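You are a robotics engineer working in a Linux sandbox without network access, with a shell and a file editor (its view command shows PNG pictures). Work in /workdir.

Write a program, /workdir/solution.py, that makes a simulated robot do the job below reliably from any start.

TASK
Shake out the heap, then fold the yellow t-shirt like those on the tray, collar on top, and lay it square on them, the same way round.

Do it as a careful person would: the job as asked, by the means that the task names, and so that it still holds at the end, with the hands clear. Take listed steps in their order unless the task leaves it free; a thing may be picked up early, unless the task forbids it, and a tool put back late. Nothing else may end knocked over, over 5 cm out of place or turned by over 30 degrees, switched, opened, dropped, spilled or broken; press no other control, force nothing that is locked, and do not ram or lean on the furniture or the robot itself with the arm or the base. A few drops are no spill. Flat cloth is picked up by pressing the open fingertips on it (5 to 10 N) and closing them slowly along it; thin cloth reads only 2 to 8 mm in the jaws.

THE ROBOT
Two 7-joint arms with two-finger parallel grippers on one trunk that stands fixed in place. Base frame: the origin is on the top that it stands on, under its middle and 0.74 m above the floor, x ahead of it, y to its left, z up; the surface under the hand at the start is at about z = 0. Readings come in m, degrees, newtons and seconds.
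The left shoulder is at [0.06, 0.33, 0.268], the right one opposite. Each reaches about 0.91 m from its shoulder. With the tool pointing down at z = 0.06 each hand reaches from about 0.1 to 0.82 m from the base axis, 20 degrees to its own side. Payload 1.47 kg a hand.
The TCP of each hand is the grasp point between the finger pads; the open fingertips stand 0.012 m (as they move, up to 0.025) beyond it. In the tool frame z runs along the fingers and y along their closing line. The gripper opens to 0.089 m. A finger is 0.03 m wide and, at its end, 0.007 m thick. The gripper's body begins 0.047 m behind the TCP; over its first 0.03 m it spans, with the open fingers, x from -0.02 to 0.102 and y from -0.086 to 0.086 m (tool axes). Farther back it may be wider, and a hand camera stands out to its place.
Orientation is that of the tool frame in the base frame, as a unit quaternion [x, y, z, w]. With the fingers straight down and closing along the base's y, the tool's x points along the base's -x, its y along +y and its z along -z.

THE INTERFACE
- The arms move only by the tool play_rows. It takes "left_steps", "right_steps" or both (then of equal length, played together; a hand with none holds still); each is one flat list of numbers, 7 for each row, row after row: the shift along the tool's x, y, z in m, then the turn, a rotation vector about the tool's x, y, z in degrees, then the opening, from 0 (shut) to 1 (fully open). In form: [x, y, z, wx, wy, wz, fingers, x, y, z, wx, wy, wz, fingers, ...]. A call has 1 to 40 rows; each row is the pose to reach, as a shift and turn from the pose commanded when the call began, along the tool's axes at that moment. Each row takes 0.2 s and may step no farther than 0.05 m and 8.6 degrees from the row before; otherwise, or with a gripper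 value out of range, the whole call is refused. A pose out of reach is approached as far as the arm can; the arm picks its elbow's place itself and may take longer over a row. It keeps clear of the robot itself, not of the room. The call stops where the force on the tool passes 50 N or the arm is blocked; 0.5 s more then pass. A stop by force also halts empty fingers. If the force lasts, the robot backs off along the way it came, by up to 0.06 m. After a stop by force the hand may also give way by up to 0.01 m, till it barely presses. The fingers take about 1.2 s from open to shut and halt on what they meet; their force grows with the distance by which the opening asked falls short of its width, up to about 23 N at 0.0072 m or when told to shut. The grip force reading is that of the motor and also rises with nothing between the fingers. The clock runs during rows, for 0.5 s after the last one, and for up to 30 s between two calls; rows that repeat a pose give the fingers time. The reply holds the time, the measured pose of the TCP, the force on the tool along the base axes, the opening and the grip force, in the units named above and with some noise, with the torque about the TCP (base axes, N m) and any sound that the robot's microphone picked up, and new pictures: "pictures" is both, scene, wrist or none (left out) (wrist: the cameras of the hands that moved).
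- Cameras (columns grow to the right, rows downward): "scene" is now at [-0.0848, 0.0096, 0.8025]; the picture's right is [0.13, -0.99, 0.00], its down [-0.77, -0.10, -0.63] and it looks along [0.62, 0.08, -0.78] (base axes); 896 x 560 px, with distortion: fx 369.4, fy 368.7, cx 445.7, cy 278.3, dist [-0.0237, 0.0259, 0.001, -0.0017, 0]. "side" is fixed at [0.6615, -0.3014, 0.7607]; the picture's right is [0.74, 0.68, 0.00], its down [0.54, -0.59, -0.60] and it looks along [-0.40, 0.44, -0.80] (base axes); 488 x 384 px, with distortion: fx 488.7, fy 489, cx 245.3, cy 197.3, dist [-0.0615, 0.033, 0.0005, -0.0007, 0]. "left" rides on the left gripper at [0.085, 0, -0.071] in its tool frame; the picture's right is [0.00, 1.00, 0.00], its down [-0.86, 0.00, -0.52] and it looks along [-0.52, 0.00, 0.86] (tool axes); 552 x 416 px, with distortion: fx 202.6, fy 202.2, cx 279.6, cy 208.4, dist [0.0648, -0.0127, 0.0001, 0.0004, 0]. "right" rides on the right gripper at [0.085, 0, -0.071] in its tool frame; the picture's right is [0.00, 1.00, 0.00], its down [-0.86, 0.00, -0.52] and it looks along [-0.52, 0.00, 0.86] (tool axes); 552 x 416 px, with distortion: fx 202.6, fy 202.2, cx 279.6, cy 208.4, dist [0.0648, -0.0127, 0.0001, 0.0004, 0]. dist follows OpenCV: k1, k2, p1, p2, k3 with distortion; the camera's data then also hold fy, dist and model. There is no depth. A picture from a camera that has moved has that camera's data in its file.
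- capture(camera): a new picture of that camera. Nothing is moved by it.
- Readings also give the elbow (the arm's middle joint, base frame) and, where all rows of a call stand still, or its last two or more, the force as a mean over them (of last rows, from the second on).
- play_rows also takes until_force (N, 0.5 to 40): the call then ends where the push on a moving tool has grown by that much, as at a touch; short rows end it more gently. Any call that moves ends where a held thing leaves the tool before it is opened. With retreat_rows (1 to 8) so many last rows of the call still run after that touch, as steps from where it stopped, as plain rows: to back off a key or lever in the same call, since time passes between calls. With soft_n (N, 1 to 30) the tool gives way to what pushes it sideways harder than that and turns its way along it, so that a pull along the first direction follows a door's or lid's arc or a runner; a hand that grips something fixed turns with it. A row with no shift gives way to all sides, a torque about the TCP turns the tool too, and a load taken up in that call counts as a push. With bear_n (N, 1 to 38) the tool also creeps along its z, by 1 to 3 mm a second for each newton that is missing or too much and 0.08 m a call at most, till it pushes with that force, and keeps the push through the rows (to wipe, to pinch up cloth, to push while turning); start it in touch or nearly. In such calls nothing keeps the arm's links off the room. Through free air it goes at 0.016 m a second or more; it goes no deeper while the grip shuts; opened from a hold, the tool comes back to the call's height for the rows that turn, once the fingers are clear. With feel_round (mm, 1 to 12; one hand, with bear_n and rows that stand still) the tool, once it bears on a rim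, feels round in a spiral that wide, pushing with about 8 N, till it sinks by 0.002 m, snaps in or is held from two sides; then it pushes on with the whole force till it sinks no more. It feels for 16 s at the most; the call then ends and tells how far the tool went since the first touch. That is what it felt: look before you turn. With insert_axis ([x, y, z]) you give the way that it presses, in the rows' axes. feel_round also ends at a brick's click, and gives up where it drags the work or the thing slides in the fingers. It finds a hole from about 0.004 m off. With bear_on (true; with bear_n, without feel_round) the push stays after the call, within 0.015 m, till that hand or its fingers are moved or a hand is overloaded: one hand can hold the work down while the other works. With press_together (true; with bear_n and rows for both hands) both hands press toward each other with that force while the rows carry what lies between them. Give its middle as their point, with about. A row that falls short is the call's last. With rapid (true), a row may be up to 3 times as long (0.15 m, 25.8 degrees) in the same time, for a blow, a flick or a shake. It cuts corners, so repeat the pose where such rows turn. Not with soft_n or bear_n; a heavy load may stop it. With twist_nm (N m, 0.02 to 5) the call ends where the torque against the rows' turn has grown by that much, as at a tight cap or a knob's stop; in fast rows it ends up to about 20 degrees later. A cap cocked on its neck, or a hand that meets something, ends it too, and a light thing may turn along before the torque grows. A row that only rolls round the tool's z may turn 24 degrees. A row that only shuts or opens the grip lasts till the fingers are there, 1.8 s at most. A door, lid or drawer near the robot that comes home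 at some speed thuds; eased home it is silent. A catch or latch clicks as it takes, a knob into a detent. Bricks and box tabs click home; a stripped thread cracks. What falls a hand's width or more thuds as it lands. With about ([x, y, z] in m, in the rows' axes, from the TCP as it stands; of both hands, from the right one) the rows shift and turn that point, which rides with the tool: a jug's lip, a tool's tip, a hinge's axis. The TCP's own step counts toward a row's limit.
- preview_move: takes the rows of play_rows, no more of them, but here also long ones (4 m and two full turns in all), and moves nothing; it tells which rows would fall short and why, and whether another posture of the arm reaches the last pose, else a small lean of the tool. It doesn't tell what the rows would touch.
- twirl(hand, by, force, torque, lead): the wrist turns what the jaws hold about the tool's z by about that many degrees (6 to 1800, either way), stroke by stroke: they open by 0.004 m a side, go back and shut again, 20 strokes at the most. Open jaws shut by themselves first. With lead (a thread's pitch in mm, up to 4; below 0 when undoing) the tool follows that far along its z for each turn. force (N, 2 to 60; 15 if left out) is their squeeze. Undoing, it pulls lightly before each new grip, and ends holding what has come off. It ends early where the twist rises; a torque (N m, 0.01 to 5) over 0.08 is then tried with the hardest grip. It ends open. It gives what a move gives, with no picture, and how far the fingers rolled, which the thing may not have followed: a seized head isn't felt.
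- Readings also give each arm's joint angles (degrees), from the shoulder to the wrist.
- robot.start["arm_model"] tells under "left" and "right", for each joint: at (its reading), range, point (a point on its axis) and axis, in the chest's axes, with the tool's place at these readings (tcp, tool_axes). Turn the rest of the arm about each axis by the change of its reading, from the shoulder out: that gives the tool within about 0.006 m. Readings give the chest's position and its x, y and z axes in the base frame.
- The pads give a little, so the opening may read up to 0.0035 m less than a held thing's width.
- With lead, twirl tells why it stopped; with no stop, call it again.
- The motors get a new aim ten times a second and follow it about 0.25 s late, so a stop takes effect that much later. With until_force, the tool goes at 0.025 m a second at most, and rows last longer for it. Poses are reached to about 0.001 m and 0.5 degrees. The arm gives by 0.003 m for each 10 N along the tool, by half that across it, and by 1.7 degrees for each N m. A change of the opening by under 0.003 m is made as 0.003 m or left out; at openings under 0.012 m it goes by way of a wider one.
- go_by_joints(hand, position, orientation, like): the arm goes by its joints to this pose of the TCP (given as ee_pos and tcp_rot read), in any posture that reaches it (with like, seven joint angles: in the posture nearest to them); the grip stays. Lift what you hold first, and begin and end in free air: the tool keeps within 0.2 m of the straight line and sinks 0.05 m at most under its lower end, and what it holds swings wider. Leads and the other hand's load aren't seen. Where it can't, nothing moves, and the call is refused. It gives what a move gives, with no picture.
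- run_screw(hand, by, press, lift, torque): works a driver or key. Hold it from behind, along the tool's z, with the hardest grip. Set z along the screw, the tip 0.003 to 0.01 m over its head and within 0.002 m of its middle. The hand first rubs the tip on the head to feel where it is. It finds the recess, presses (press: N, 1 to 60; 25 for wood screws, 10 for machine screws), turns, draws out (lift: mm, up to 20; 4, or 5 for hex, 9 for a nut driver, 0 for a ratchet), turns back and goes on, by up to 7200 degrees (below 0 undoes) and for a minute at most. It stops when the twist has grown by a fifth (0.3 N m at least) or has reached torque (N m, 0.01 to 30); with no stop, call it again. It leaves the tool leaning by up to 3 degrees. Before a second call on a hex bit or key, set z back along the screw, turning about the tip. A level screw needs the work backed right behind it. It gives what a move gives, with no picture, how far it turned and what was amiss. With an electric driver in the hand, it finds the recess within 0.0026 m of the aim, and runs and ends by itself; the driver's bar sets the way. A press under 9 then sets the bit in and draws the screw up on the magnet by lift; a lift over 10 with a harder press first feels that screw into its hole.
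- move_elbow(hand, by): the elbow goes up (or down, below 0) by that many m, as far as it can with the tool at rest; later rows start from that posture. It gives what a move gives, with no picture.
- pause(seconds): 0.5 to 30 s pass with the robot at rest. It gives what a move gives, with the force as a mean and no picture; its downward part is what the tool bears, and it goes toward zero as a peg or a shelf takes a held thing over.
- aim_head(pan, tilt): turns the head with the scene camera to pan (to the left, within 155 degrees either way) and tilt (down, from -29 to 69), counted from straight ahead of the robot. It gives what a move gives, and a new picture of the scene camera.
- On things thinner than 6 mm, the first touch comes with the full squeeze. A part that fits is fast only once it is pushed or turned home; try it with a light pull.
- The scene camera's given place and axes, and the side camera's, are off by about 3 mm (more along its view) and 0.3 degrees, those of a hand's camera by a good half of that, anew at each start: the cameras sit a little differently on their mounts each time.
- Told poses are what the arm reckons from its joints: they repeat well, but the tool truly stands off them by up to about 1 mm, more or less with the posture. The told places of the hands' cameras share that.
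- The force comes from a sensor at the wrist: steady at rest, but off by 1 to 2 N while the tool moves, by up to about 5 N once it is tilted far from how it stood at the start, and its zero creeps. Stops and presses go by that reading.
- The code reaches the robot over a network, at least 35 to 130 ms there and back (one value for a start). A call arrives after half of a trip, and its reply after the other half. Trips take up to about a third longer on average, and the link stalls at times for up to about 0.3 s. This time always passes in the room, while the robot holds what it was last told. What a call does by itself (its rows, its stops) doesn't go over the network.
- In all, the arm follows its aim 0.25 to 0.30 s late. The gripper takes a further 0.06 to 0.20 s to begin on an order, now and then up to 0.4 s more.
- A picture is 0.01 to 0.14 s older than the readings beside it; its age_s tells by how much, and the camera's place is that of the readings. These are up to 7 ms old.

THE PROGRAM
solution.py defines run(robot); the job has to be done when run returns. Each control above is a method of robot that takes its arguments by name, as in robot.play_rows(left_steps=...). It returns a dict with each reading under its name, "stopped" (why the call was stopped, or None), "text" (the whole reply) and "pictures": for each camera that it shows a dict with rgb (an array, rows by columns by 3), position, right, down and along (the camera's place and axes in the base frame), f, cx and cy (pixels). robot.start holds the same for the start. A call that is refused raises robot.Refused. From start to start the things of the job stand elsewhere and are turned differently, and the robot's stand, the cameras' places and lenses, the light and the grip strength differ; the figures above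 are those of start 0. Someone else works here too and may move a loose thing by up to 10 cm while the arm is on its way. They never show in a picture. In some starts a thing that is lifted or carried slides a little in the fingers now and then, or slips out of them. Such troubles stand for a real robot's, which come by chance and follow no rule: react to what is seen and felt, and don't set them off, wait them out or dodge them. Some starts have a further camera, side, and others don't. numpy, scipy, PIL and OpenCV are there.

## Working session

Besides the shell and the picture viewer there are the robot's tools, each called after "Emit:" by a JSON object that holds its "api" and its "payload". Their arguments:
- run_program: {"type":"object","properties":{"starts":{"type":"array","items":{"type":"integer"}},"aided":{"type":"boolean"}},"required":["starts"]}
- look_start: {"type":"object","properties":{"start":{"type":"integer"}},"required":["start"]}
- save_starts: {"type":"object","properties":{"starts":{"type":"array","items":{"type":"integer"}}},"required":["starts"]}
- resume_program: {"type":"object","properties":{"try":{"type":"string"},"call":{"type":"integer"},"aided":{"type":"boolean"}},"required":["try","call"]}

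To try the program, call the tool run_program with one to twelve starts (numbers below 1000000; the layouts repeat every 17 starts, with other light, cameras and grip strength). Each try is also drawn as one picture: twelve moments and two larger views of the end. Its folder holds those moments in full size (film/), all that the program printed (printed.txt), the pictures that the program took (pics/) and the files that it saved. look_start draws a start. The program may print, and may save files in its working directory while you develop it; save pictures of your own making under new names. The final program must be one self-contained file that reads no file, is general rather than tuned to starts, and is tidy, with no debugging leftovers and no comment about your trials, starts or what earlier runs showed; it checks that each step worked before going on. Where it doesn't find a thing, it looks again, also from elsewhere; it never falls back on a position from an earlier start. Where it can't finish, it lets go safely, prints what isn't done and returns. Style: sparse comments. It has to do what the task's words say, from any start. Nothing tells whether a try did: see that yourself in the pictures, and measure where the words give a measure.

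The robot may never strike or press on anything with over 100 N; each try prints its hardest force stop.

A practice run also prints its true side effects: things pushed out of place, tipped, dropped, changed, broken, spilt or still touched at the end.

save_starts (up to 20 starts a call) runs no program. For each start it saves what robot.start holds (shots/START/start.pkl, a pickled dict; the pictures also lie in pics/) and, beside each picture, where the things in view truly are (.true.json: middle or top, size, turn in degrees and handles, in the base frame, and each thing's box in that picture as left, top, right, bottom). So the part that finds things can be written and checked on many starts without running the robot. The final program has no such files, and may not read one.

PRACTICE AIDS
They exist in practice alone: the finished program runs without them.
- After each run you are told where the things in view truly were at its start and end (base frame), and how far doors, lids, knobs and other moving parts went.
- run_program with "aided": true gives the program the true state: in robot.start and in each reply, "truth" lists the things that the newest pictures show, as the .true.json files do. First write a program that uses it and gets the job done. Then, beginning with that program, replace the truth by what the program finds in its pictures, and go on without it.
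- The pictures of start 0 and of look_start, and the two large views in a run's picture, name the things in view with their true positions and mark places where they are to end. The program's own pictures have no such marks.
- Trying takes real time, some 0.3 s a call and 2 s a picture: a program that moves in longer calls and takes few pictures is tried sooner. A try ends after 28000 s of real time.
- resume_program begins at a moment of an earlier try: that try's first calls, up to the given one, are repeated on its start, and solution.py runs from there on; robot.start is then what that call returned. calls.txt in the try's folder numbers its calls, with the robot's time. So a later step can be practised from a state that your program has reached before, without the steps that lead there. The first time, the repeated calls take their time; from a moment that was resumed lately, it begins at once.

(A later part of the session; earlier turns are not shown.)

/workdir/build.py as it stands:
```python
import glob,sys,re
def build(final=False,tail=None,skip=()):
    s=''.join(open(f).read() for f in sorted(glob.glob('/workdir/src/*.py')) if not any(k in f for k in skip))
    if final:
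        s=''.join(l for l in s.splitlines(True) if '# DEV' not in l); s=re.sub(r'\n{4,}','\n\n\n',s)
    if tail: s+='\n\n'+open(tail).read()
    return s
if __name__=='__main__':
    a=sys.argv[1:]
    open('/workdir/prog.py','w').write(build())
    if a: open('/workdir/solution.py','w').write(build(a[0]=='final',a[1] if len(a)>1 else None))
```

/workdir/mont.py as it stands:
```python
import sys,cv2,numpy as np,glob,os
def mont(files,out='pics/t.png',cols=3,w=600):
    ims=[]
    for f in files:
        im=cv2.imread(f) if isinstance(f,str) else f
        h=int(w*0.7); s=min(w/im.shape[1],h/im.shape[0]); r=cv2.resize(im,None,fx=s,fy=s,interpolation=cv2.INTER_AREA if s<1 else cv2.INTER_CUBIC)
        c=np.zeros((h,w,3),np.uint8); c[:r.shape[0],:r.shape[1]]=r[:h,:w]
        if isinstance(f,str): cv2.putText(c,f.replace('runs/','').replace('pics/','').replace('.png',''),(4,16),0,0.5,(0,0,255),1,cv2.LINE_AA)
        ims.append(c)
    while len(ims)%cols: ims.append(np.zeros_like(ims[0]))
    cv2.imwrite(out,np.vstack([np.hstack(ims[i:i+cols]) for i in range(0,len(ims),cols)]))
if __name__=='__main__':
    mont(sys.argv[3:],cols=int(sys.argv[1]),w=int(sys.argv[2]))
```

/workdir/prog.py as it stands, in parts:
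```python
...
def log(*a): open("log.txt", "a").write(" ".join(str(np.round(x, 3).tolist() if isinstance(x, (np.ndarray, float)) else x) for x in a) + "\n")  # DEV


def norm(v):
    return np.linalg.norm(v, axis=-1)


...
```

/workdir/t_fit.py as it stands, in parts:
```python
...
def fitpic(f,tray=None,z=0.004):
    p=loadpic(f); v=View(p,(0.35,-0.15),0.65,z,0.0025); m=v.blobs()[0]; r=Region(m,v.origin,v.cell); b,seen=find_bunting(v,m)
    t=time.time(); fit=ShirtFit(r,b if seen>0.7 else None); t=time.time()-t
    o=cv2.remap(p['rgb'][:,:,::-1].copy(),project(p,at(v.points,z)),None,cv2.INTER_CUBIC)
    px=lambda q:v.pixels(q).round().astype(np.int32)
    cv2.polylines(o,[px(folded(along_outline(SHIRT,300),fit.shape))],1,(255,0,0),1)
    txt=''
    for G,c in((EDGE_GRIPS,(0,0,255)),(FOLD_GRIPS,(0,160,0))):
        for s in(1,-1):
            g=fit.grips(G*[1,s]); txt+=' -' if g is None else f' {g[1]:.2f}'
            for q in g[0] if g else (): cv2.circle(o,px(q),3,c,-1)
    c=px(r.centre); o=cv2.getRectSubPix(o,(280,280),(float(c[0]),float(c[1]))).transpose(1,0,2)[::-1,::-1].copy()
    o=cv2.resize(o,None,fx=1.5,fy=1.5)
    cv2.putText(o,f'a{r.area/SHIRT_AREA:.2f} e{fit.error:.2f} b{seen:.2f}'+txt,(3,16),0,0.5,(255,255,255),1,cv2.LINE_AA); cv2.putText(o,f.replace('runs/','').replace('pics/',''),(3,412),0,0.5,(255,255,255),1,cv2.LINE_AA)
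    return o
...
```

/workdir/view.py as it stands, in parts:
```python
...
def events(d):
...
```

View /workdir/pics/t.png

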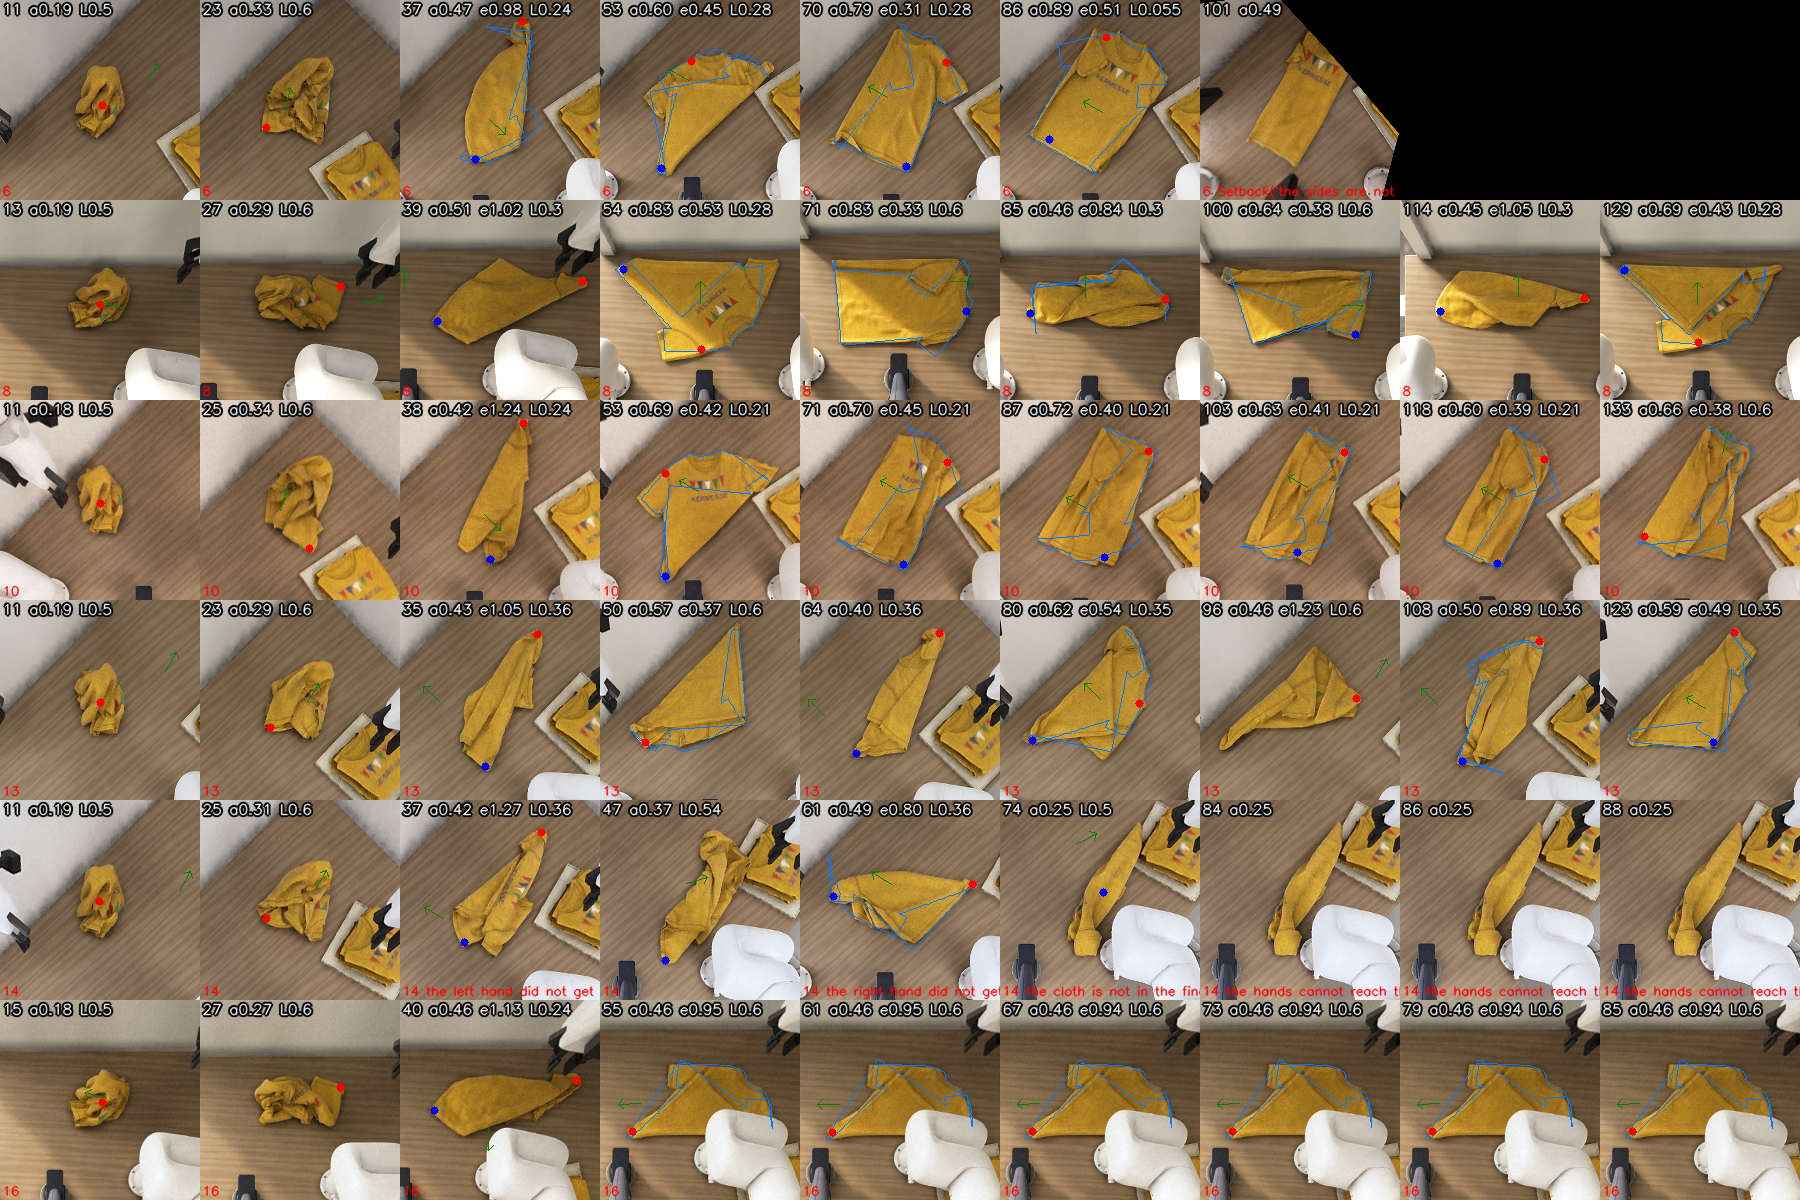

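```bash
cd /workdir; grep -h "^cloth" runs/021_start{0,1,4,6,8}/log.txt | sed 's/.*area//' | awk '{print $1,$NF}' | tr '\n' ';'; echo; grep -v "^   \|travel" runs/021_start1/log.txt | tail -42 | cut -c1-220; cd runs/021_start1/pics; python3 ../../../mont.py 4 440 $(for f in 151_scene 159_left 166_scene 173_left 182_right 191_right 197_scene 203_right; do echo $PWD/$f.png; done) 2>/dev/null; cd /workdir; python3 mont.py 4 440 runs/021_start1/pics/{151_scene,159_left,166_scene,173_left,182_right,191_right,197_scene,203_right}.png
```

```text
0.194 0.25296724;0.293 0.33547503;0.545 0.4538064;0.805 1.102671;0.951 0.18641259;0.925 0.9133671;0.508 0.8481765;0.224 0.27564973;0.295 0.40440932;0.477 0.675889;0.803 1.1274848;0.936 0.18873623;0.932 0.6958649;0.967 0.19169661;0.942 0.9315246;0.575 1.0545418;0.35 1.0565941;0.208 0.26223865;0.275 0.37953168;0.396 0.29869846;0.811 1.1316705;0.929 0.23843138;0.919 0.8310981;0.495 0.8552755;0.196 0.31918138;0.335 0.35745296;0.475 0.17321448;0.607 0.15867372;0.793 0.17369184;0.892 0.997136;0.499 1.1235677;0.19 0.3117383;0.294 0.88653266;0.511 0.22907773;0.838 1.1357176;0.83 0.23476462;0.466 0.23850635;0.641 0.1748425;0.459 0.2601849;0.693 1.1218942;
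cloth [0.448, 0.07] area 0.942 bunting [0.422, -0.066, 255.243] 0.9315246
fit [0.427, -0.071, 254.594, 90.591, 0.149] 0.258 length 0.54752284
fold grips 1 (array([[ 0.51560116, -0.15594952],
fold grips -1 (array([[ 0.31678731, -0.10081934],
  picture scene [('yellow', [[0.642, 0.273, 0.008], [0.366, 0.337, 0.002], [0.19, 0.009, 0.002], [0.456, -0.069, 0.007]], [0.407, -0.156, 0.002], 0.83, 0.026, [0.444, 0.058, 0.005], None)]
  new cloth 0.0
  picture scene [('yellow', [[0.558, 0.288, 0.336], [0.57, 0.216, 0.092], [0.437, -0.075, 0.029], [0.434, -0.055, 0.327]], [0.422, -0.176, 0.289], 0.19, 0.4, [0.48, 0.031, 0.249], None)]
  picture left [('yellow', [[0.559, 0.289, 0.002], [0.541, 0.235, 0.002], [0.444, -0.07, 0.001], [0.452, -0.045, 0.01]], [0.396, -0.162, 0.002], 0.53, 0.037, [0.454, 0.043, 0.01], None), ('folded', None, None, None, None
cloth [0.458, 0.062] area 0.575 bunting [0.408, -0.058, 259.914] 1.0545418
oblong [0.459, 0.066, 256.015] size 0.483 0.209 bulge 0.008 filled 0.947 print [0.134, -0.02] 3.899
  picture scene [('yellow', [[0.559, 0.289, 0.002], [0.541, 0.235, 0.002], [0.444, -0.07, 0.001], [0.452, -0.045, 0.01]], [0.396, -0.162, 0.002], 0.53, 0.037, [0.454, 0.043, 0.01], None)]
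  new cloth 0.0
  picture scene [('yellow', [[0.304, 0.053, 0.044], [0.239, 0.084, 0.064], [0.205, 0.132, 0.084], [0.262, 0.041, 0.168]], [0.222, 0.032, 0.025], 0.13, 0.281, [0.251, 0.072, 0.164], None)]
  picture left [('yellow', [[0.335, 0.065, 0.003], [0.287, 0.129, 0.014], [0.253, 0.178, 0.015], [0.382, 0.153, 0.018]], [0.267, 0.07, 0.008], 0.33, 0.043, [0.363, 0.18, 0.014], None), ('folded', None, None, None, None, 
cloth [0.355, 0.168] area 0.35 bunting [0.344, 0.168, 223.0] 1.0565941
oblong [0.354, 0.166, 223.296] size 0.257 0.242 bulge 0.013 filled 0.936 print [0.006, -0.009] -0.296
  picture right [('yellow', [[0.335, 0.065, 0.003], [0.287, 0.129, 0.014], [0.253, 0.178, 0.015], [0.382, 0.153, 0.018]], [0.267, 0.07, 0.008], 0.33, 0.043, [0.363, 0.18, 0.014], None), ('folded', None, None, None, None,
tray [0.142, -0.541, 2.359] [0.8960000276565552, 0.5849999785423279, 0.5960000157356262, 0.9639999866485596] bunting [0.14, -0.538, 4.459] 1.1264652
pile [0.138, -0.548, 3.245] 0.221 0.2 [0.003, 0.009] 1.214
haul right 1 [0.142, -0.541, 2.359] [0.485, -0.148, 240.25] 0.369
  picture right [('yellow', [[0.335, 0.065, 0.003], [0.287, 0.129, 0.014], [0.253, 0.178, 0.015], [0.382, 0.153, 0.018]], [0.267, 0.07, 0.008], 0.33, 0.043, [0.363, 0.18, 0.014], None), ('folded', None, None, None, None,
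rim [0.143, -0.006] [0.7329999804496765, -0.00800000037997961, 0.8849999904632568, 0.029999999329447746]
  picture right [('yellow', [[0.335, 0.065, 0.003], [0.287, 0.129, 0.014], [0.253, 0.178, 0.015], [0.382, 0.153, 0.018]], [0.267, 0.07, 0.008], 0.33, 0.043, [0.363, 0.18, 0.014], None), ('folded', None, None, None, None,
tray [0.478, -0.147, 240.293] [0.7429999709129333, 0.718999981880188, 0.8790000081062317, 0.3199999928474426] bunting [0.484, -0.147, 242.093] 1.1145754
pile [0.481, -0.138, 241.103] 0.218 0.202 [0.006, 0.007] 0.99
  picture scene [('yellow', [[0.335, 0.065, 0.003], [0.287, 0.129, 0.014], [0.253, 0.178, 0.015], [0.382, 0.153, 0.018]], [0.267, 0.07, 0.008], 0.33, 0.043, [0.363, 0.18, 0.014], None), ('folded', None, None, None, None,
  new cloth 0.0
  picture scene [('yellow', [[0.457, -0.276, 0.098], [0.382, -0.235, 0.12], [0.34, -0.21, 0.138], [0.423, -0.293, 0.235]], [0.404, -0.298, 0.079], 0.12, 0.335, [0.403, -0.26, 0.221], None), ('folded', None, None, None, N
  picture right [('yellow', [[0.476, -0.244, 0.054], [0.411, -0.186, 0.054], [0.363, -0.147, 0.057], [0.513, -0.134, 0.073]], [0.427, -0.251, 0.071], 0.33, 0.087, [0.482, -0.122, 0.06], None), ('folded', None, None, None
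tray [0.479, -0.147, 240.484] [0.3109999895095825, 0.6589999794960022, 0.33899998664855957, 0.03700000047683716] bunting [0.465, -0.135, 241.234] 1.1070006
  picture right [('yellow', [[0.476, -0.244, 0.054], [0.411, -0.186, 0.054], [0.363, -0.147, 0.057], [0.513, -0.134, 0.073]], [0.427, -0.251, 0.071], 0.33, 0.087, [0.482, -0.122, 0.06], None), ('folded', None, None, None
tray [0.477, -0.147, 240.482] [0.2709999978542328, 0.7310000061988831, 0.2840000092983246, 0.03200000151991844] bunting [0.465, -0.135, 241.282] 1.1100476
  picture right [('yellow', [[0.476, -0.244, 0.054], [0.411, -0.186, 0.054], [0.363, -0.147, 0.057], [0.513, -0.134, 0.073]], [0.427, -0.251, 0.071], 0.33, 0.087, [0.482, -0.122, 0.06], None), ('folded', None, None, None
tray [0.477, -0.147, 240.5] [0.2759999930858612, 0.7279999852180481, 0.2840000092983246, 0.03400000184774399] bunting [0.465, -0.135, 241.0] 1.10829
  picture right [('yellow', [[0.476, -0.244, 0.054], [0.411, -0.186, 0.054], [0.363, -0.147, 0.057], [0.513, -0.134, 0.073]], [0.427, -0.251, 0.071], 0.33, 0.087, [0.482, -0.122, 0.06], None), ('folded', None, None, None
tray [0.479, -0.148, 240.025] [0.2770000100135803, 0.6729999780654907, 0.4050000011920929, 0.03200000151991844] bunting [0.46, -0.137, 242.875] 1.1046517
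  picture right [('yellow', [[0.476, -0.244, 0.054], [0.411, -0.186, 0.054], [0.363, -0.147, 0.057], [0.513, -0.134, 0.073]], [0.427, -0.251, 0.071], 0.33, 0.087, [0.482, -0.122, 0.06], None), ('folded', None, None, None
tray [0.476, -0.146, 240.832] [0.2639999985694885, 0.7089999914169312, 0.2370000034570694, 0.041999999433755875] bunting [0.46, -0.138, 242.632] 1.1082655
  picture right [('yellow', [[0.476, -0.244, 0.054], [0.411, -0.186, 0.054], [0.363, -0.147, 0.057], [0.513, -0.134, 0.073]], [0.427, -0.251, 0.071], 0.33, 0.087, [0.482, -0.122, 0.06], None), ('folded', None, None, None
tray [0.478, -0.147, 240.521] [0.2930000126361847, 0.6859999895095825, 0.23899999260902405, 0.035999998450279236] bunting [0.46, -0.138, 242.571] 1.1059641
NOT DONE the tray is no longer seen
  picture scene [('yellow', [[0.476, -0.244, 0.054], [0.411, -0.186, 0.054], [0.363, -0.147, 0.057], [0.513, -0.134, 0.073]], [0.427, -0.251, 0.071], 0.33, 0.087, [0.482, -0.122, 0.06], None), ('folded', None, None, None
```

View /workdir/pics/t.png

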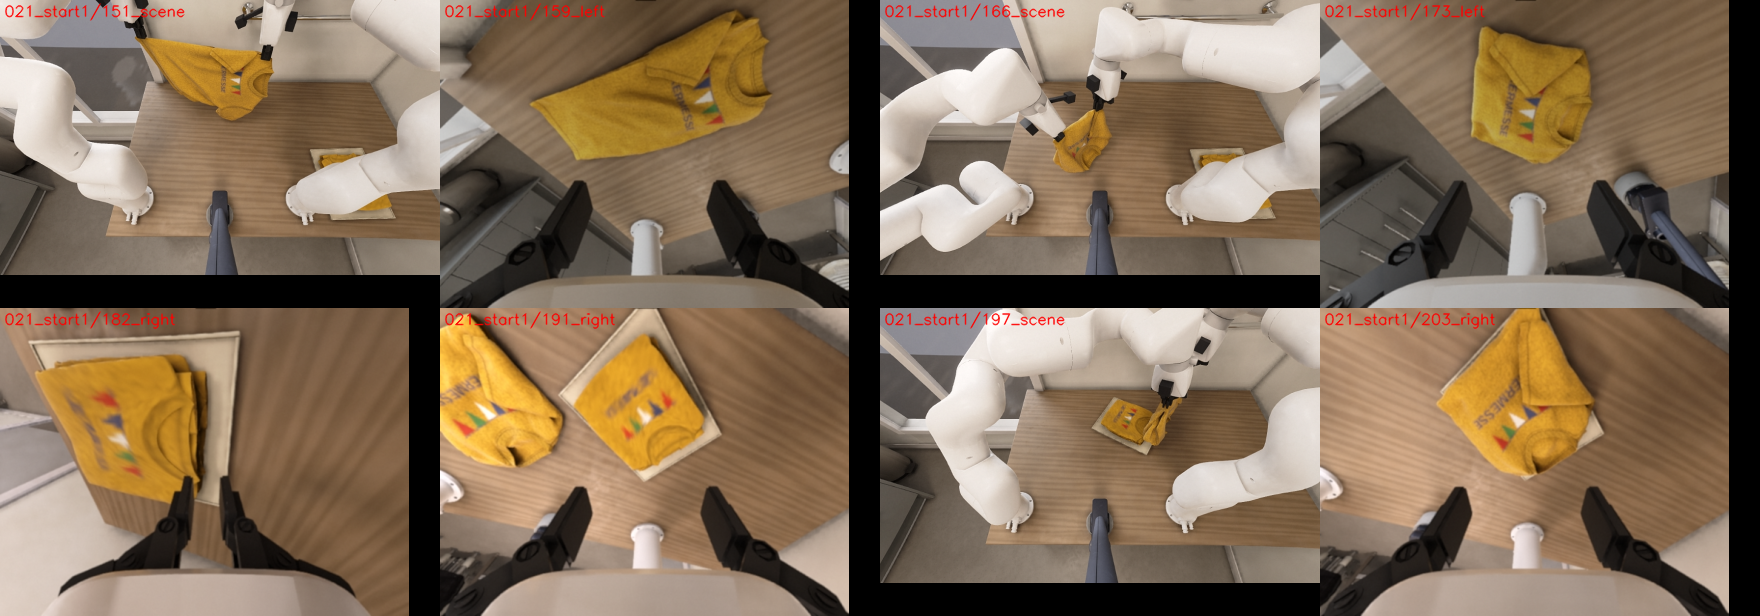

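```bash
cd /workdir; for r in 014 015 016 017 020; do echo $r $(ls runs/${r}_start103/pics | grep png); done; tail -25 runs/016_start103/solution.py
```

```text
014 075_side.png 081_scene.png 082_side.png 083_scene.png 084_side.png 086_side.png 090_scene.png 091_side.png
015 093_side.png 099_side.png 100_scene.png 101_side.png 103_scene.png 104_right.png 104_scene.png 106_right.png 106_scene.png 107_right.png 107_scene.png
016 094_side.png 100_scene.png 101_side.png 103_side.png 107_scene.png 108_side.png 112_side.png 113_scene.png 114_side.png 118_scene.png
017 109_side.png 115_side.png 116_scene.png 117_side.png 119_scene.png 120_right.png 120_scene.png 122_right.png 122_scene.png
020 110_side.png 118_right.png 126_scene.png 131_side.png 132_scene.png 133_side.png 135_side.png 142_scene.png 143_side.png
import sys; sys.path.insert(0,'/workdir')
from lib import *
def at(y,z,dx=0,**kw): return {'left':dict(p=[0.325-dx,y,z]),'right':dict(p=[0.49+dx,y,z]),**kw}
def run(robot):
    b=Bot(robot)
    jump(b,'right',[0.49,0.005,0.15],tool(0))
    jump(b,'left',[0.28,0.05,0.15],tool(180))
    w=at(0.005,0.12)
    for h in H: w[h]['g']=0.45
    b.go(w,at(0.005,0.033))
    squeeze(b)
    b.go(at(-0.04,0.15,0.003),at(-0.12,0.29,0.003),hold=3,pictures='scene'); b.shirt(); robot.capture(camera='side')
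    b.go(at(-0.12,0.26,0.003),at(-0.06,0.235,0.003),at(0.03,0.16,0.003),at(0.10,0.08,0.003),at(0.125,0.04,0.003),step=0.03); robot.capture(camera='side')
    letgo(b,g=0.3)
    P=look(b,'o1',np.array([0.4,0])); t=b.shirt()
    robot.capture(camera='side')
    p=np.array([0.407,P[:,1].max()-0.03]); h='left'
    b.go({h:dict(p=[*p,0.12],r=tool(0),g=0.6)},{h:dict(p=[*p,0.037])})
    squeeze(b,[h])
    b.go({h:dict(p=[*(p+[0,0.05]),0.1])},step=0.025); robot.capture(camera='side')
    b.go({h:dict(p=[*(p+[0,0.22]),0.1])},step=0.025,pictures='scene'); robot.capture(camera='side')
    b.go({h:dict(p=[*(p+[0,0.26]),0.04])},step=0.025)
    letgo(b,[h])
    P=look(b,'o2',np.array([0.4,0.2]))
```

```bash
cd /workdir; python3 mont.py 4 450 runs/014_start103/pics/091_side.png runs/016_start103/pics/{101_side,103_side,108_side}.png runs/020_start103/pics/{131_side,133_side,135_side,143_side}.png runs/015_start103/pics/{099_side,101_side}.png runs/016_start103/pics/{112_side,114_side}.png
```

```text
(no output)
```

View /workdir/pics/t.png

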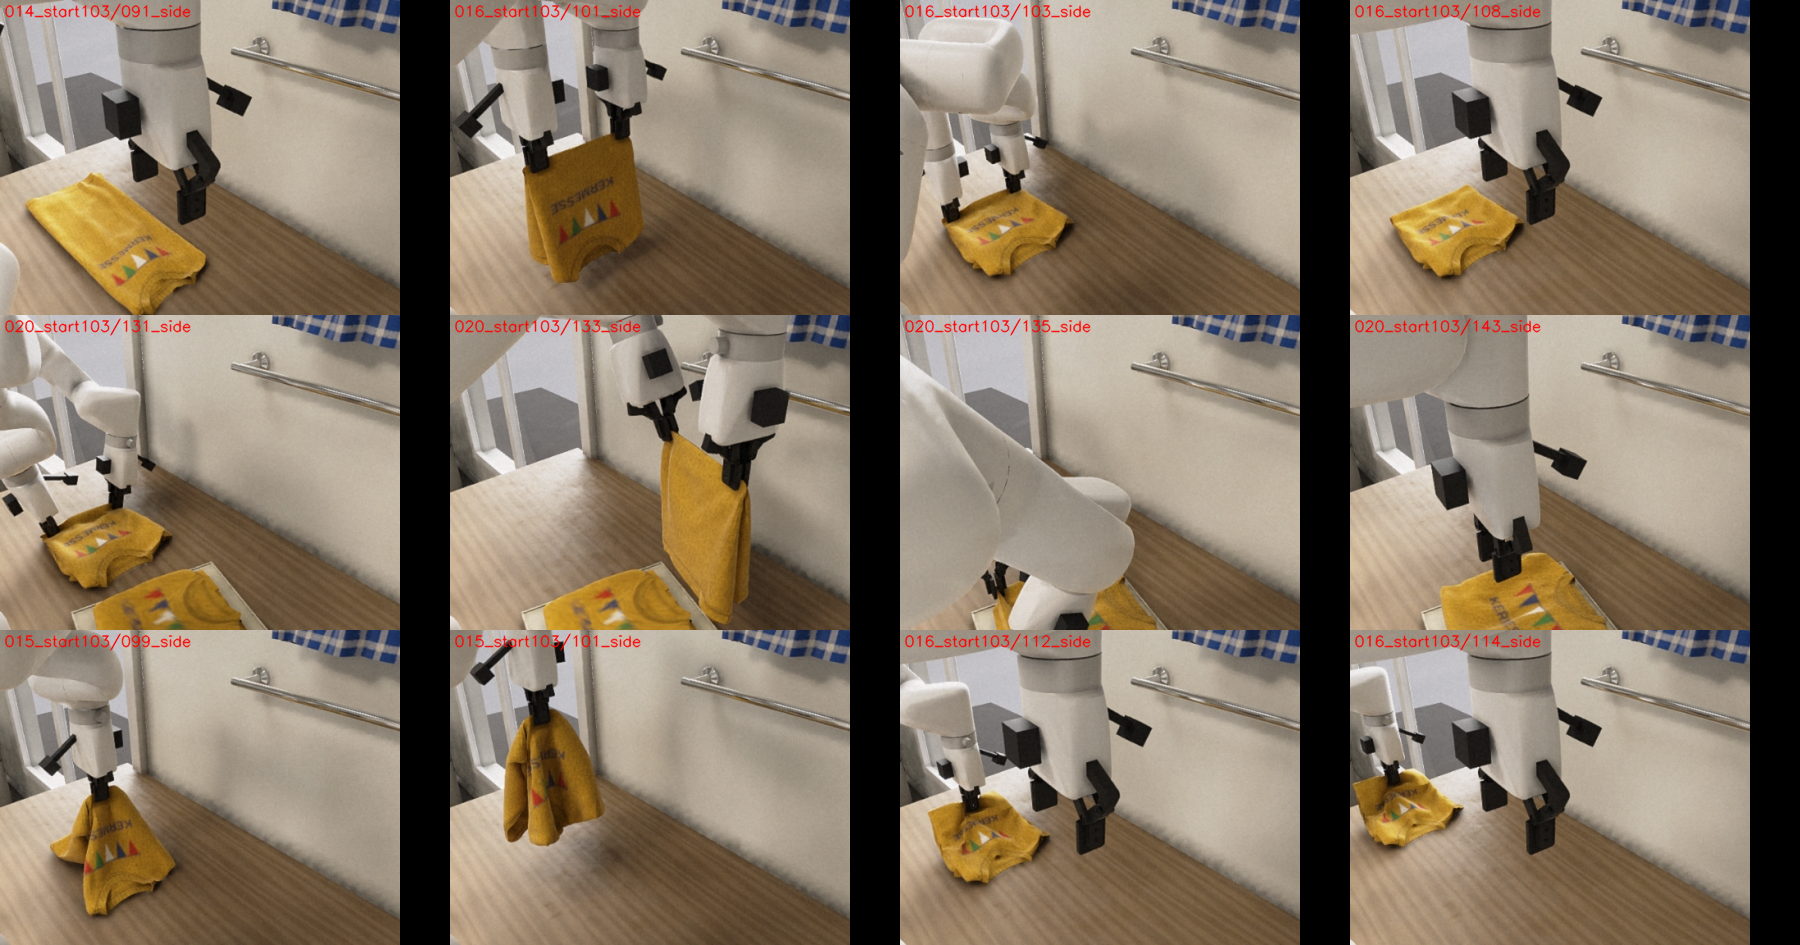

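```bash
cd /workdir; for n in 2 14; do grep -n -B6 -A12 "^short" runs/021_start$n/log.txt | grep -v "picture\|_rot\|torque\|width\|force:" | cut -c1-200 | head -34; done
```

```text
72-    r 113.5 [0.291, -0.275, 0.395] [34, 0, 0] F [-0.6, 1.4, -0.6] w 0.002 [2, -43, 6, 120, 4, 102, -27] 
73-    l 115.9 [0.016, 0.218, 0.398] [-160, -36, 6] F [0.7, -1.6, -0.5] w 0.004 [67, -54, -10, 130, 25, 125, -87] 
74-    r 115.9 [0.291, -0.275, 0.395] [34, 0, 0] F [-0.6, 1.4, -0.4] w 0.002 [3, -42, 6, 120, 4, 102, -27] 
76-    l 119.3 [0.098, 0.265, 0.22] [-160, -28, 23] F [0.9, -1.7, -0.3] w 0.004 [64, -50, -15, 154, 0, 109, -102] 
77-    r 119.3 [0.386, -0.222, 0.206] [34, 0, 0] F [-0.8, 1.5, -0.4] w 0.002 [2, -26, 14, 140, 7, 65, -22] 
78:short right [-0.168, -0.094, 0.192, 0.0, -0.109, -0.034] t: 119.3
79-left_ee_pos: [0.1087, 0.2558, 0.239]
85-left_joint angles: [64.3, -49.5, -14.8, 153.9, -0.5, 109.2, -101.5]
86-left_elbow: [-0.01, 0.507, 0.497]
87-left hand out of reach, approached as far as the arm can: row 13 (row 13: the arm would meet the robot's body; short by 0.019 m and 0.0 degrees)
88-right_ee_pos: [0.3857, -0.2222, 0.2296]
--
139-    r 191.6 [0.288, -0.27, 0.397] [28, 0, 0] F [-0.8, 1.1, -0.5] w 0.003 [16, -42, -1, 120, 0, 102, -12] 
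140-    l 194.0 [0.019, 0.212, 0.399] [-159, -36, 6] F [1.1, -1.8, -0.6] w 0.004 [70, -54, -12, 130, 24, 123, -85] 
141-    r 194.0 [0.288, -0.27, 0.396] [28, 0, 0] F [-0.6, 1.1, -0.8] w 0.003 [15, -42, 0, 120, 0, 102, -13] 
143-    l 196.9 [0.081, 0.247, 0.241] [-159, -21, 10] F [0.7, -1.6, -0.5] w 0.004 [66, -65, -12, 155, 3, 109, -96] 
144-    r 196.9 [0.355, -0.233, 0.238] [28, 0, 0] F [-1.0, 1.4, -0.6] w 0.003 [16, -33, 2, 141, 1, 72, -10] 
145:short right [-0.195, -0.111, 0.224, -0.473, -0.057, -0.25] t: 196.9
146-left_ee_pos: [0.0898, 0.2427, 0.2626]
152-left_joint angles: [65.9, -65.3, -11.6, 154.9, 3.3, 109.1, -95.9]
153-left_elbow: [-0.0299, 0.558, 0.4368]
154-left hand out of reach, approached as far as the arm can: row 11 (row 11: the arm would meet the robot's body; short by 0.005 m and 1.0 degrees)
155-right_ee_pos: [0.3549, -0.2332, 0.2618]
159-setback the right hand did not get where it should
160-    l 197.7 [0.081, 0.247, 0.241] [-159, -21, 10] F [0.8, -1.6, -0.6] w 0.004 [66, -65, -12, 155, 3, 109, -96] 
161-    r 197.7 [0.354, -0.234, 0.2] [28, 0, 0] F [-0.8, 1.4, -0.3] w 0.003 [16, -32, 2, 147, 1, 65, -10] 
162:short left [0.0, -0.0, 0.041, 0.115, 0.105, -0.001] t: 197.7
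163-left_ee_pos: [0.0898, 0.2426, 0.2627]
169-left_joint angles: [65.9, -65.3, -11.5, 154.9, 3.3, 109.1, -95.9]
170-left_elbow: [-0.0299, 0.558, 0.4368]
171-left hand out of reach, approached as far as the arm can: row 1 (row 1: the arm would meet the robot's body; short by 0.041 m and 0.0 degrees)
172-right_ee_pos: [0.3538, -0.2337, 0.2241]
--
271-    r 354.4 [0.292, -0.277, 0.396] [30, 0, 0] F [-1.0, 1.4, -0.6] w 0.003 [4, -42, 4, 120, 3, 102, -22] 
62-    l 108.8 [0.325, -0.101, 0.009] [-114, 0, 0] F [0.1, -0.2, 0.1] w 0.04 [52, 24, 6, 120, -4, 35, -52] 
63-    r 108.8 [0.721, -0.379, 0.009] [-115, 0, 0] F [-0.2, 0.0, 0.3] w 0.04 [-8, 51, 6, 74, -6, 55, 114] 
64-    l 115.8 [0.327, -0.103, 0.005] [-114, 0, 0] F [0.9, 0.1, 7.8] w 0.004 [53, 25, 6, 120, -5, 34, -52] 
65-    r 115.8 [0.721, -0.378, 0.004] [-115, 0, 0] F [-1.1, 1.6, 7.1] w 0.003 [-8, 52, 6, 74, -6, 54, 114] 
66-    l 120.5 [0.089, -0.139, 0.397] [-110, -6, -2] F [0.2, -0.7, -0.3] w 0.004 [60, -1, 22, 86, 6, 92, -27] 
67-    r 120.5 [0.481, -0.39, 0.395] [-111, 0, 0] F [-0.4, 0.4, -0.6] w 0.003 [-11, -7, 3, 93, 0, 94, 102] 
68:short left [0.027, 0.007, -0.003, -360.993, 4.913, 2.86] t: 120.5
69-left_ee_pos: [0.0919, -0.1381, 0.4208]
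75-left_joint angles: [60.4, -0.7, 22.3, 86.4, 6.4, 92.5, -26.8]
76-left_elbow: [0.0652, 0.2808, 0.5621]
77-left hand out of reach, approached as far as the arm can: row 19 (row 19: the arm would meet the other arm; short by 0.024 m and 6.0 degrees)
78-right_ee_pos: [0.4808, -0.3898, 0.4194]
82-setback the left hand did not get where it should
83-    l 121.5 [0.089, -0.14, 0.328] [-109, -6, -3] F [0.3, -0.4, -0.4] w 0.004 [60, -4, 22, 101, 8, 81, -28] 
84-    r 121.5 [0.48, -0.39, 0.318] [-111, 0, 0] F [-0.5, 0.6, -0.8] w 0.003 [-11, -10, 3, 109, 1, 81, 102] 
85:short left [-0.0, -0.001, 0.128, 0.414, -0.084, -0.087] t: 121.5
86-left_ee_pos: [0.0918, -0.1388, 0.3517]
92-left_joint angles: [59.8, -3.5, 22.4, 100.8, 7.6, 80.8, -28.3]
93-left_elbow: [0.058, 0.2939, 0.5631]
94-left hand out of reach, approached as far as the arm can: row 2 (row 2: the arm would meet the other arm; short by 0.01 m and 0.0 degrees)
95-right_ee_pos: [0.4806, -0.3897, 0.3417]
--
141-    l 194.4 [0.032, -0.127, 0.398] [-110, -11, -5] F [2.1, -1.6, -0.4] w 0.004 [49, -7, 34, 93, 16, 90, -26] stopped in row 3 (left hand): the force on the tool changed by as much as was asked; th
142-    r 194.4 [0.513, -0.408, 0.395] [62, -1, 0] F [-2.5, 1.8, -0.8] w 0.003 [1, 0, -11, 86, 0, 95, -72] stopped in row 3 (left hand): the force on the tool changed by as much as was asked; the c
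143-    l 195.3 [0.037, -0.129, 0.399] [-110, -11, -5] F [1.6, -1.2, -0.8] w 0.004 [49, -7, 34, 93, 15, 90, -27] 
144-    r 195.3 [0.508, -0.406, 0.396] [62, -1, 0] F [-1.6, 1.3, -0.8] w 0.003 [1, -1, -11, 86, 0, 95, -71] 
145-    l 196.1 [0.037, -0.13, 0.31] [-110, -11, -5] F [1.6, -1.3, -1.1] w 0.004 [50, -10, 34, 110, 18, 75, -30] 
146-    r 196.1 [0.509, -0.406, 0.279] [62, -1, 0] F [-1.5, 1.2, -0.5] w 0.003 [1, -4, -10, 109, -1, 75, -71] 
147:short right [0.0, -0.0, -0.117, 0.0, 0.0, 0.0] t: 196.1
148-left_ee_pos: [0.0413, -0.1282, 0.3338]
154-left_joint angles: [49.5, -9.8, 34.0, 109.7, 17.7, 75.4, -30.5]
155-left_elbow: [0.033, 0.316, 0.5641]
156-left hand out of reach, approached as far as the arm can: row 1 (row 1: the arm would meet the other arm; short by 0.031 m and 0.0 degrees)
157-right_ee_pos: [0.5088, -0.406, 0.3027]
```

```bash
cd /workdir; cat > pick.py <<'EOF'
import sys
from view import events
def pick(run,n,call): return [e['f'] for e in events(f'runs/{run}_start{n}') if e['n']==str(call)][0]
if __name__=='__main__': print(*[pick(sys.argv[1],*a.split(':')) for a in sys.argv[2:]])
EOF
sed -i 's/seen>0.7/seen>0.55/' t_fit.py; python3 build.py; python3 t_fit.py $(python3 pick.py 021 0:69 0:86 1:85 4:74 4:91 6:70 6:86 8:71)
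```

```text
(no output)
```

View /workdir/pics/t.png

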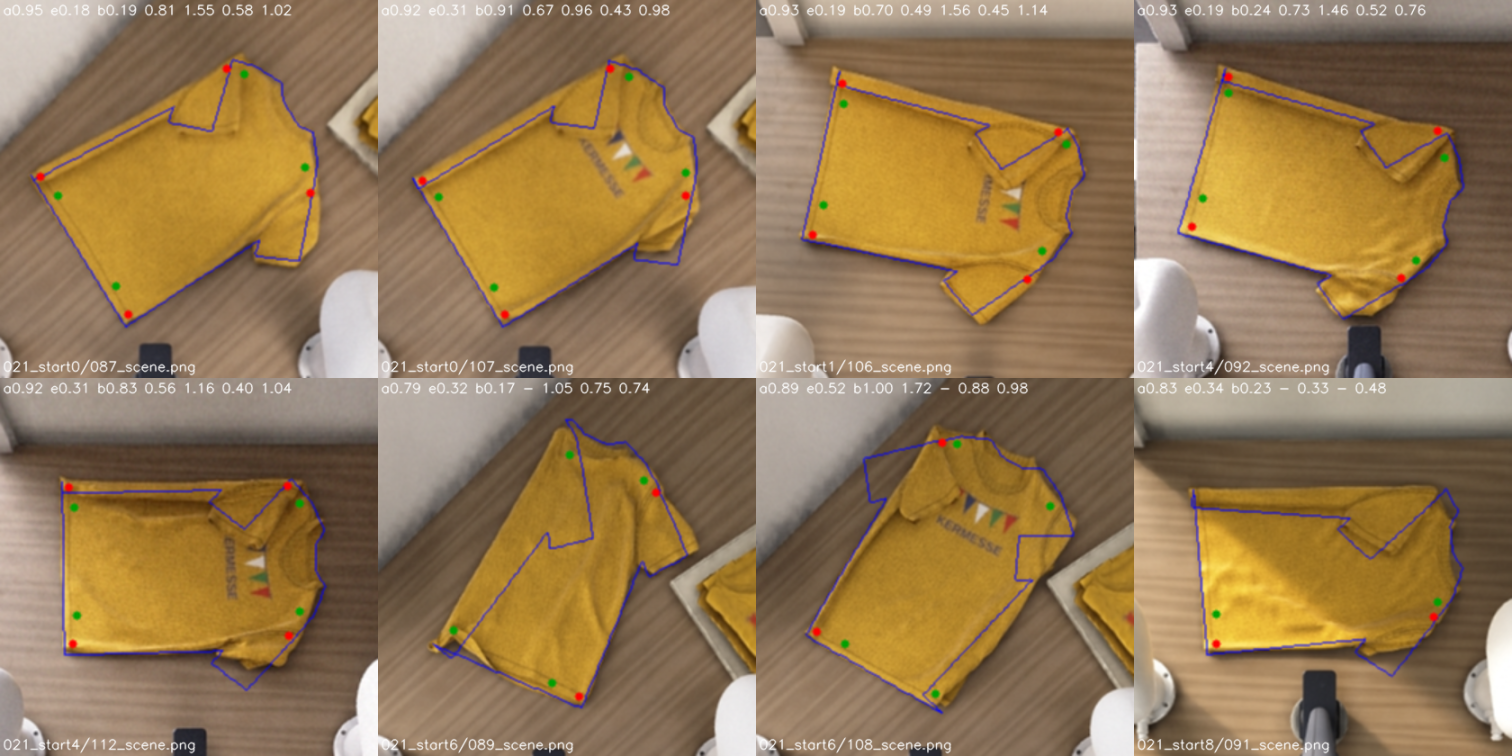

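```bash
cd /workdir; cat > gaps.py <<'EOF'
import sys,glob,re,numpy as np
for d in sorted(glob.glob(f'runs/{sys.argv[1]}_start*')):
    out=[];P={};cur=None
    for l in open(d+'/log.txt'):
        m=re.match(r'\s+([lr]) ([\d.]+) (\[.*?\]) .* w ([\d.]+)',l)
        if m: P[m.group(1)]=(np.array(eval(m.group(3))),float(m.group(4)))
        if l.startswith('carry'): cur=l; k=0
        if l.startswith('  picture scene') and cur:
            k+=1
            if k==2 and cur.count("'")==4: out.append(f"{cur.split('travel -')[1].split()[0]}:{np.linalg.norm(P['l'][0]-P['r'][0]):.3f}({P['l'][1]*1e3:.0f},{P['r'][1]*1e3:.0f})")
    print(d[-7:],*out)
EOF
python3 gaps.py 021; grep -h "^edges\|^wall" runs/021_start*/log.txt | paste - - | cut -c1-120; sed -n '/^carry/,+22p' runs/021_start0/log.txt | grep -v picture | sed -n '66,92p' | cut -c1-170
```

```text
_start0 0.36:0.557(4,4) 0.35:0.422(5,4) 0.35:0.431(4,4) 0.055:0.433(5,4)
_start1 0.36:0.544(4,4) 0.42:0.434(4,3) 0.42:0.430(4,4) 0.42:0.424(4,4) 0.42:0.422(4,4) 0.055:0.443(2,4) 0.144:0.169(4,4) 0.144:0.186(4,7)
start10 0.24:0.557(4,4) 0.21:0.401(3,3) 0.21:0.444(3,3) 0.21:0.464(3,2) 0.21:0.432(4,4) 0.21:0.446(2,5)
start13 0.36:0.552(5,2) 0.36:0.561(4,2) 0.35:0.465(6,2) 0.36:0.549(4,2) 0.35:0.426(6,4)
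start14 0.36:0.592(53,53) 0.36:0.592(54,53)
start16 0.24:0.556(3,5)
_start2 0.3:0.565(4,2) 0.3:0.552(4,3) 0.3:0.524(4,3) 0.3:0.567(3,3)
_start3 0.24:0.541(4,3) 0.35:0.440(2,6) 0.24:0.535(4,2) 0.28:0.441(3,4) 0.28:0.439(4,4) 0.28:0.435(4,4)
_start4 0.36:0.543(4,3) 0.35:0.427(4,3) 0.35:0.418(3,5) 0.055:0.432(4,4) 0.144:0.733(53,54)
_start5 0.36:0.542(4,4) 0.3:0.561(4,4) 0.36:0.544(4,4) 0.35:0.406(4,4)
_start6 0.24:0.559(4,3) 0.28:0.462(3,3) 0.28:0.436(4,3) 0.055:0.438(5,4)
_start8 0.3:0.568(4,4) 0.28:0.433(3,4) 0.3:0.512(3,3) 0.3:0.579(2,4) 0.28:0.413(4,3)
wall 0.305 45.25 0.53	edges [0.154, -45.25, 0.96] [0.183, -135.0, 0.268]
wall 0.289 0.25 0.734	edges [0.144, -91.25, 0.864] [0.24, -179.75, 0.064]
wall 0.219 44.75 0.526	edges [0.179, -45.25, 0.872] [0.2, -135.0, 0.272]
wall 0.348 45.25 0.538	edges [0.17, -45.5, 0.972] [0.192, -134.75, 0.268]
wall 0.342 44.75 0.522	edges [0.159, -45.0, 0.972] [0.187, -135.5, 0.268]
wall 0.311 0.5 0.518	edges [0.084, -91.0, 0.856] [0.254, -180.25, 0.264]
wall 0.257 44.25 0.53	edges [0.167, -45.5, 0.968] [0.182, -135.25, 0.268]
wall 0.3 45.25 0.538	edges [0.166, -45.75, 0.972] [0.196, -134.75, 0.268]
wall 0.209 0.25 0.622	edges [0.128, -91.25, 0.86] [0.105, -179.75, 0.172]
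wall 0.358 0.25 0.578	edges [0.12, -91.0, 0.82] [0.138, -180.5, 0.22]
wall 0.283 45.25 0.53	edges [0.168, -45.25, 0.976] [0.183, -135.0, 0.276]
wall 0.331 0.5 0.526	edges [0.104, -90.75, 0.868] [0.252, -180.0, 0.272]
    r 203.2 [0.377, -0.283, 0.078] [-56, 0, 0] F [-0.1, 0.1, 0.2] w 0.036 [8, -17, 1, 157, 0, 39, 64] 
    l 204.6 [0.153, 0.055, 0.078] [-57, -7, 10] F [-0.1, 0.1, 0.0] w 0.035 [67, -13, 2, 152, 4, 53, 10] 
  new cloth 0.0
    l 205.8 [0.152, 0.056, 0.008] [-56, -7, 10] F [0.1, 0.2, -0.1] w 0.035 [66, -1, 3, 154, 5, 38, 9] 
    r 205.8 [0.377, -0.282, 0.008] [-56, 0, 0] F [-0.1, 0.1, 0.3] w 0.036 [8, -3, 1, 160, 1, 23, 64] 
    l 213.1 [0.153, 0.056, 0.005] [-56, -7, 10] F [1.1, 1.1, 7.0] w 0.004 [66, 0, 4, 155, 5, 37, 9] 
    r 213.1 [0.378, -0.283, 0.003] [-56, 0, 0] F [-0.1, 1.2, 6.9] w 0.005 [8, -2, 1, 160, 0, 22, 64] 
    l 217.2 [0.097, 0.035, 0.427] [-60, -6, 11] F [0.3, 0.0, -0.3] w 0.004 [69, -19, 8, 97, 6, 113, 18] 
    r 217.2 [0.304, -0.313, 0.427] [-60, 0, 0] F [-0.2, 0.1, -0.4] w 0.004 [5, -38, 0, 112, 0, 106, 64] 
    l 219.0 [0.089, 0.051, 0.427] [-60, -6, 11] F [1.3, -1.9, -0.3] w 0.004 [69, -22, 8, 100, 7, 114, 18] stopped in row 2 (left hand): the force on the tool changed by a
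    r 219.0 [0.313, -0.328, 0.427] [-60, 0, 0] F [-1.3, 2.2, -0.1] w 0.004 [5, -36, -2, 111, -1, 106, 62] stopped in row 2 (left hand): the force on the tool changed by a
    l 220.1 [0.091, 0.046, 0.427] [-60, -6, 11] F [0.6, -0.8, -0.7] w 0.004 [69, -21, 8, 99, 6, 114, 18] 
    r 220.1 [0.31, -0.324, 0.427] [-60, 0, 0] F [-0.6, 0.9, 0.0] w 0.004 [5, -37, -2, 112, -1, 106, 63] 
    l 222.7 [0.091, 0.047, 0.427] [-60, -6, 11] F [0.8, -0.9, -0.3] w 0.004 [69, -21, 8, 99, 6, 114, 18] 
    r 222.7 [0.31, -0.324, 0.427] [-60, 0, 0] F [-0.7, 1.0, -0.2] w 0.004 [5, -37, -2, 112, -1, 106, 63] 
    l 227.8 [0.393, 0.223, 0.014] [-60, 3, 12] F [0.5, -1.0, 0.0] w 0.004 [43, 3, -20, 151, -22, 30, -17] 
    r 227.8 [0.61, -0.15, 0.013] [-60, 0, 0] F [-0.9, 0.9, 0.2] w 0.004 [12, 35, 7, 101, -6, 44, 82] 
carry ('right', 'left') from [[0.597, -0.169], [0.376, 0.184]] to [0.46, -0.005, 30.25] travel -0.055 cost 1.518 2.058
  travel 0.5
    l 242.1 [0.375, 0.183, 0.078] [-58, 10, 6] F [0.3, 0.3, -0.3] w 0.036 [26, -14, 3, 157, -18, 33, -13] 
    r 242.1 [0.598, -0.17, 0.078] [122, 0, 0] F [-0.2, -0.1, 0.6] w 0.036 [31, 26, -16, 104, 9, 50, -111] 
    r 243.4 [0.598, -0.17, 0.078] [122, 0, 0] F [-0.4, 0.0, 0.0] w 0.036 [16, 26, 1, 104, -1, 50, -105] 
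  new cloth 0.0
    l 244.9 [0.376, 0.184, 0.008] [-58, 0, 0] F [0.1, -0.1, 0.0] w 0.036 [28, 2, -3, 154, 0, 24, -33] 
    r 244.9 [0.597, -0.168, 0.008] [122, 0, 0] F [0.0, 0.1, 0.1] w 0.036 [15, 32, 2, 107, -2, 40, -104] 
    l 252.1 [0.379, 0.183, 0.004] [-58, 0, 0] F [1.4, 0.0, 5.1] w 0.005 [28, 3, -3, 154, 0, 23, -33] 
    r 252.1 [0.6, -0.167, 0.005] [122, 0, 0] F [-0.1, 0.3, 6.8] w 0.005 [15, 33, 2, 106, -1, 40, -104] 
```

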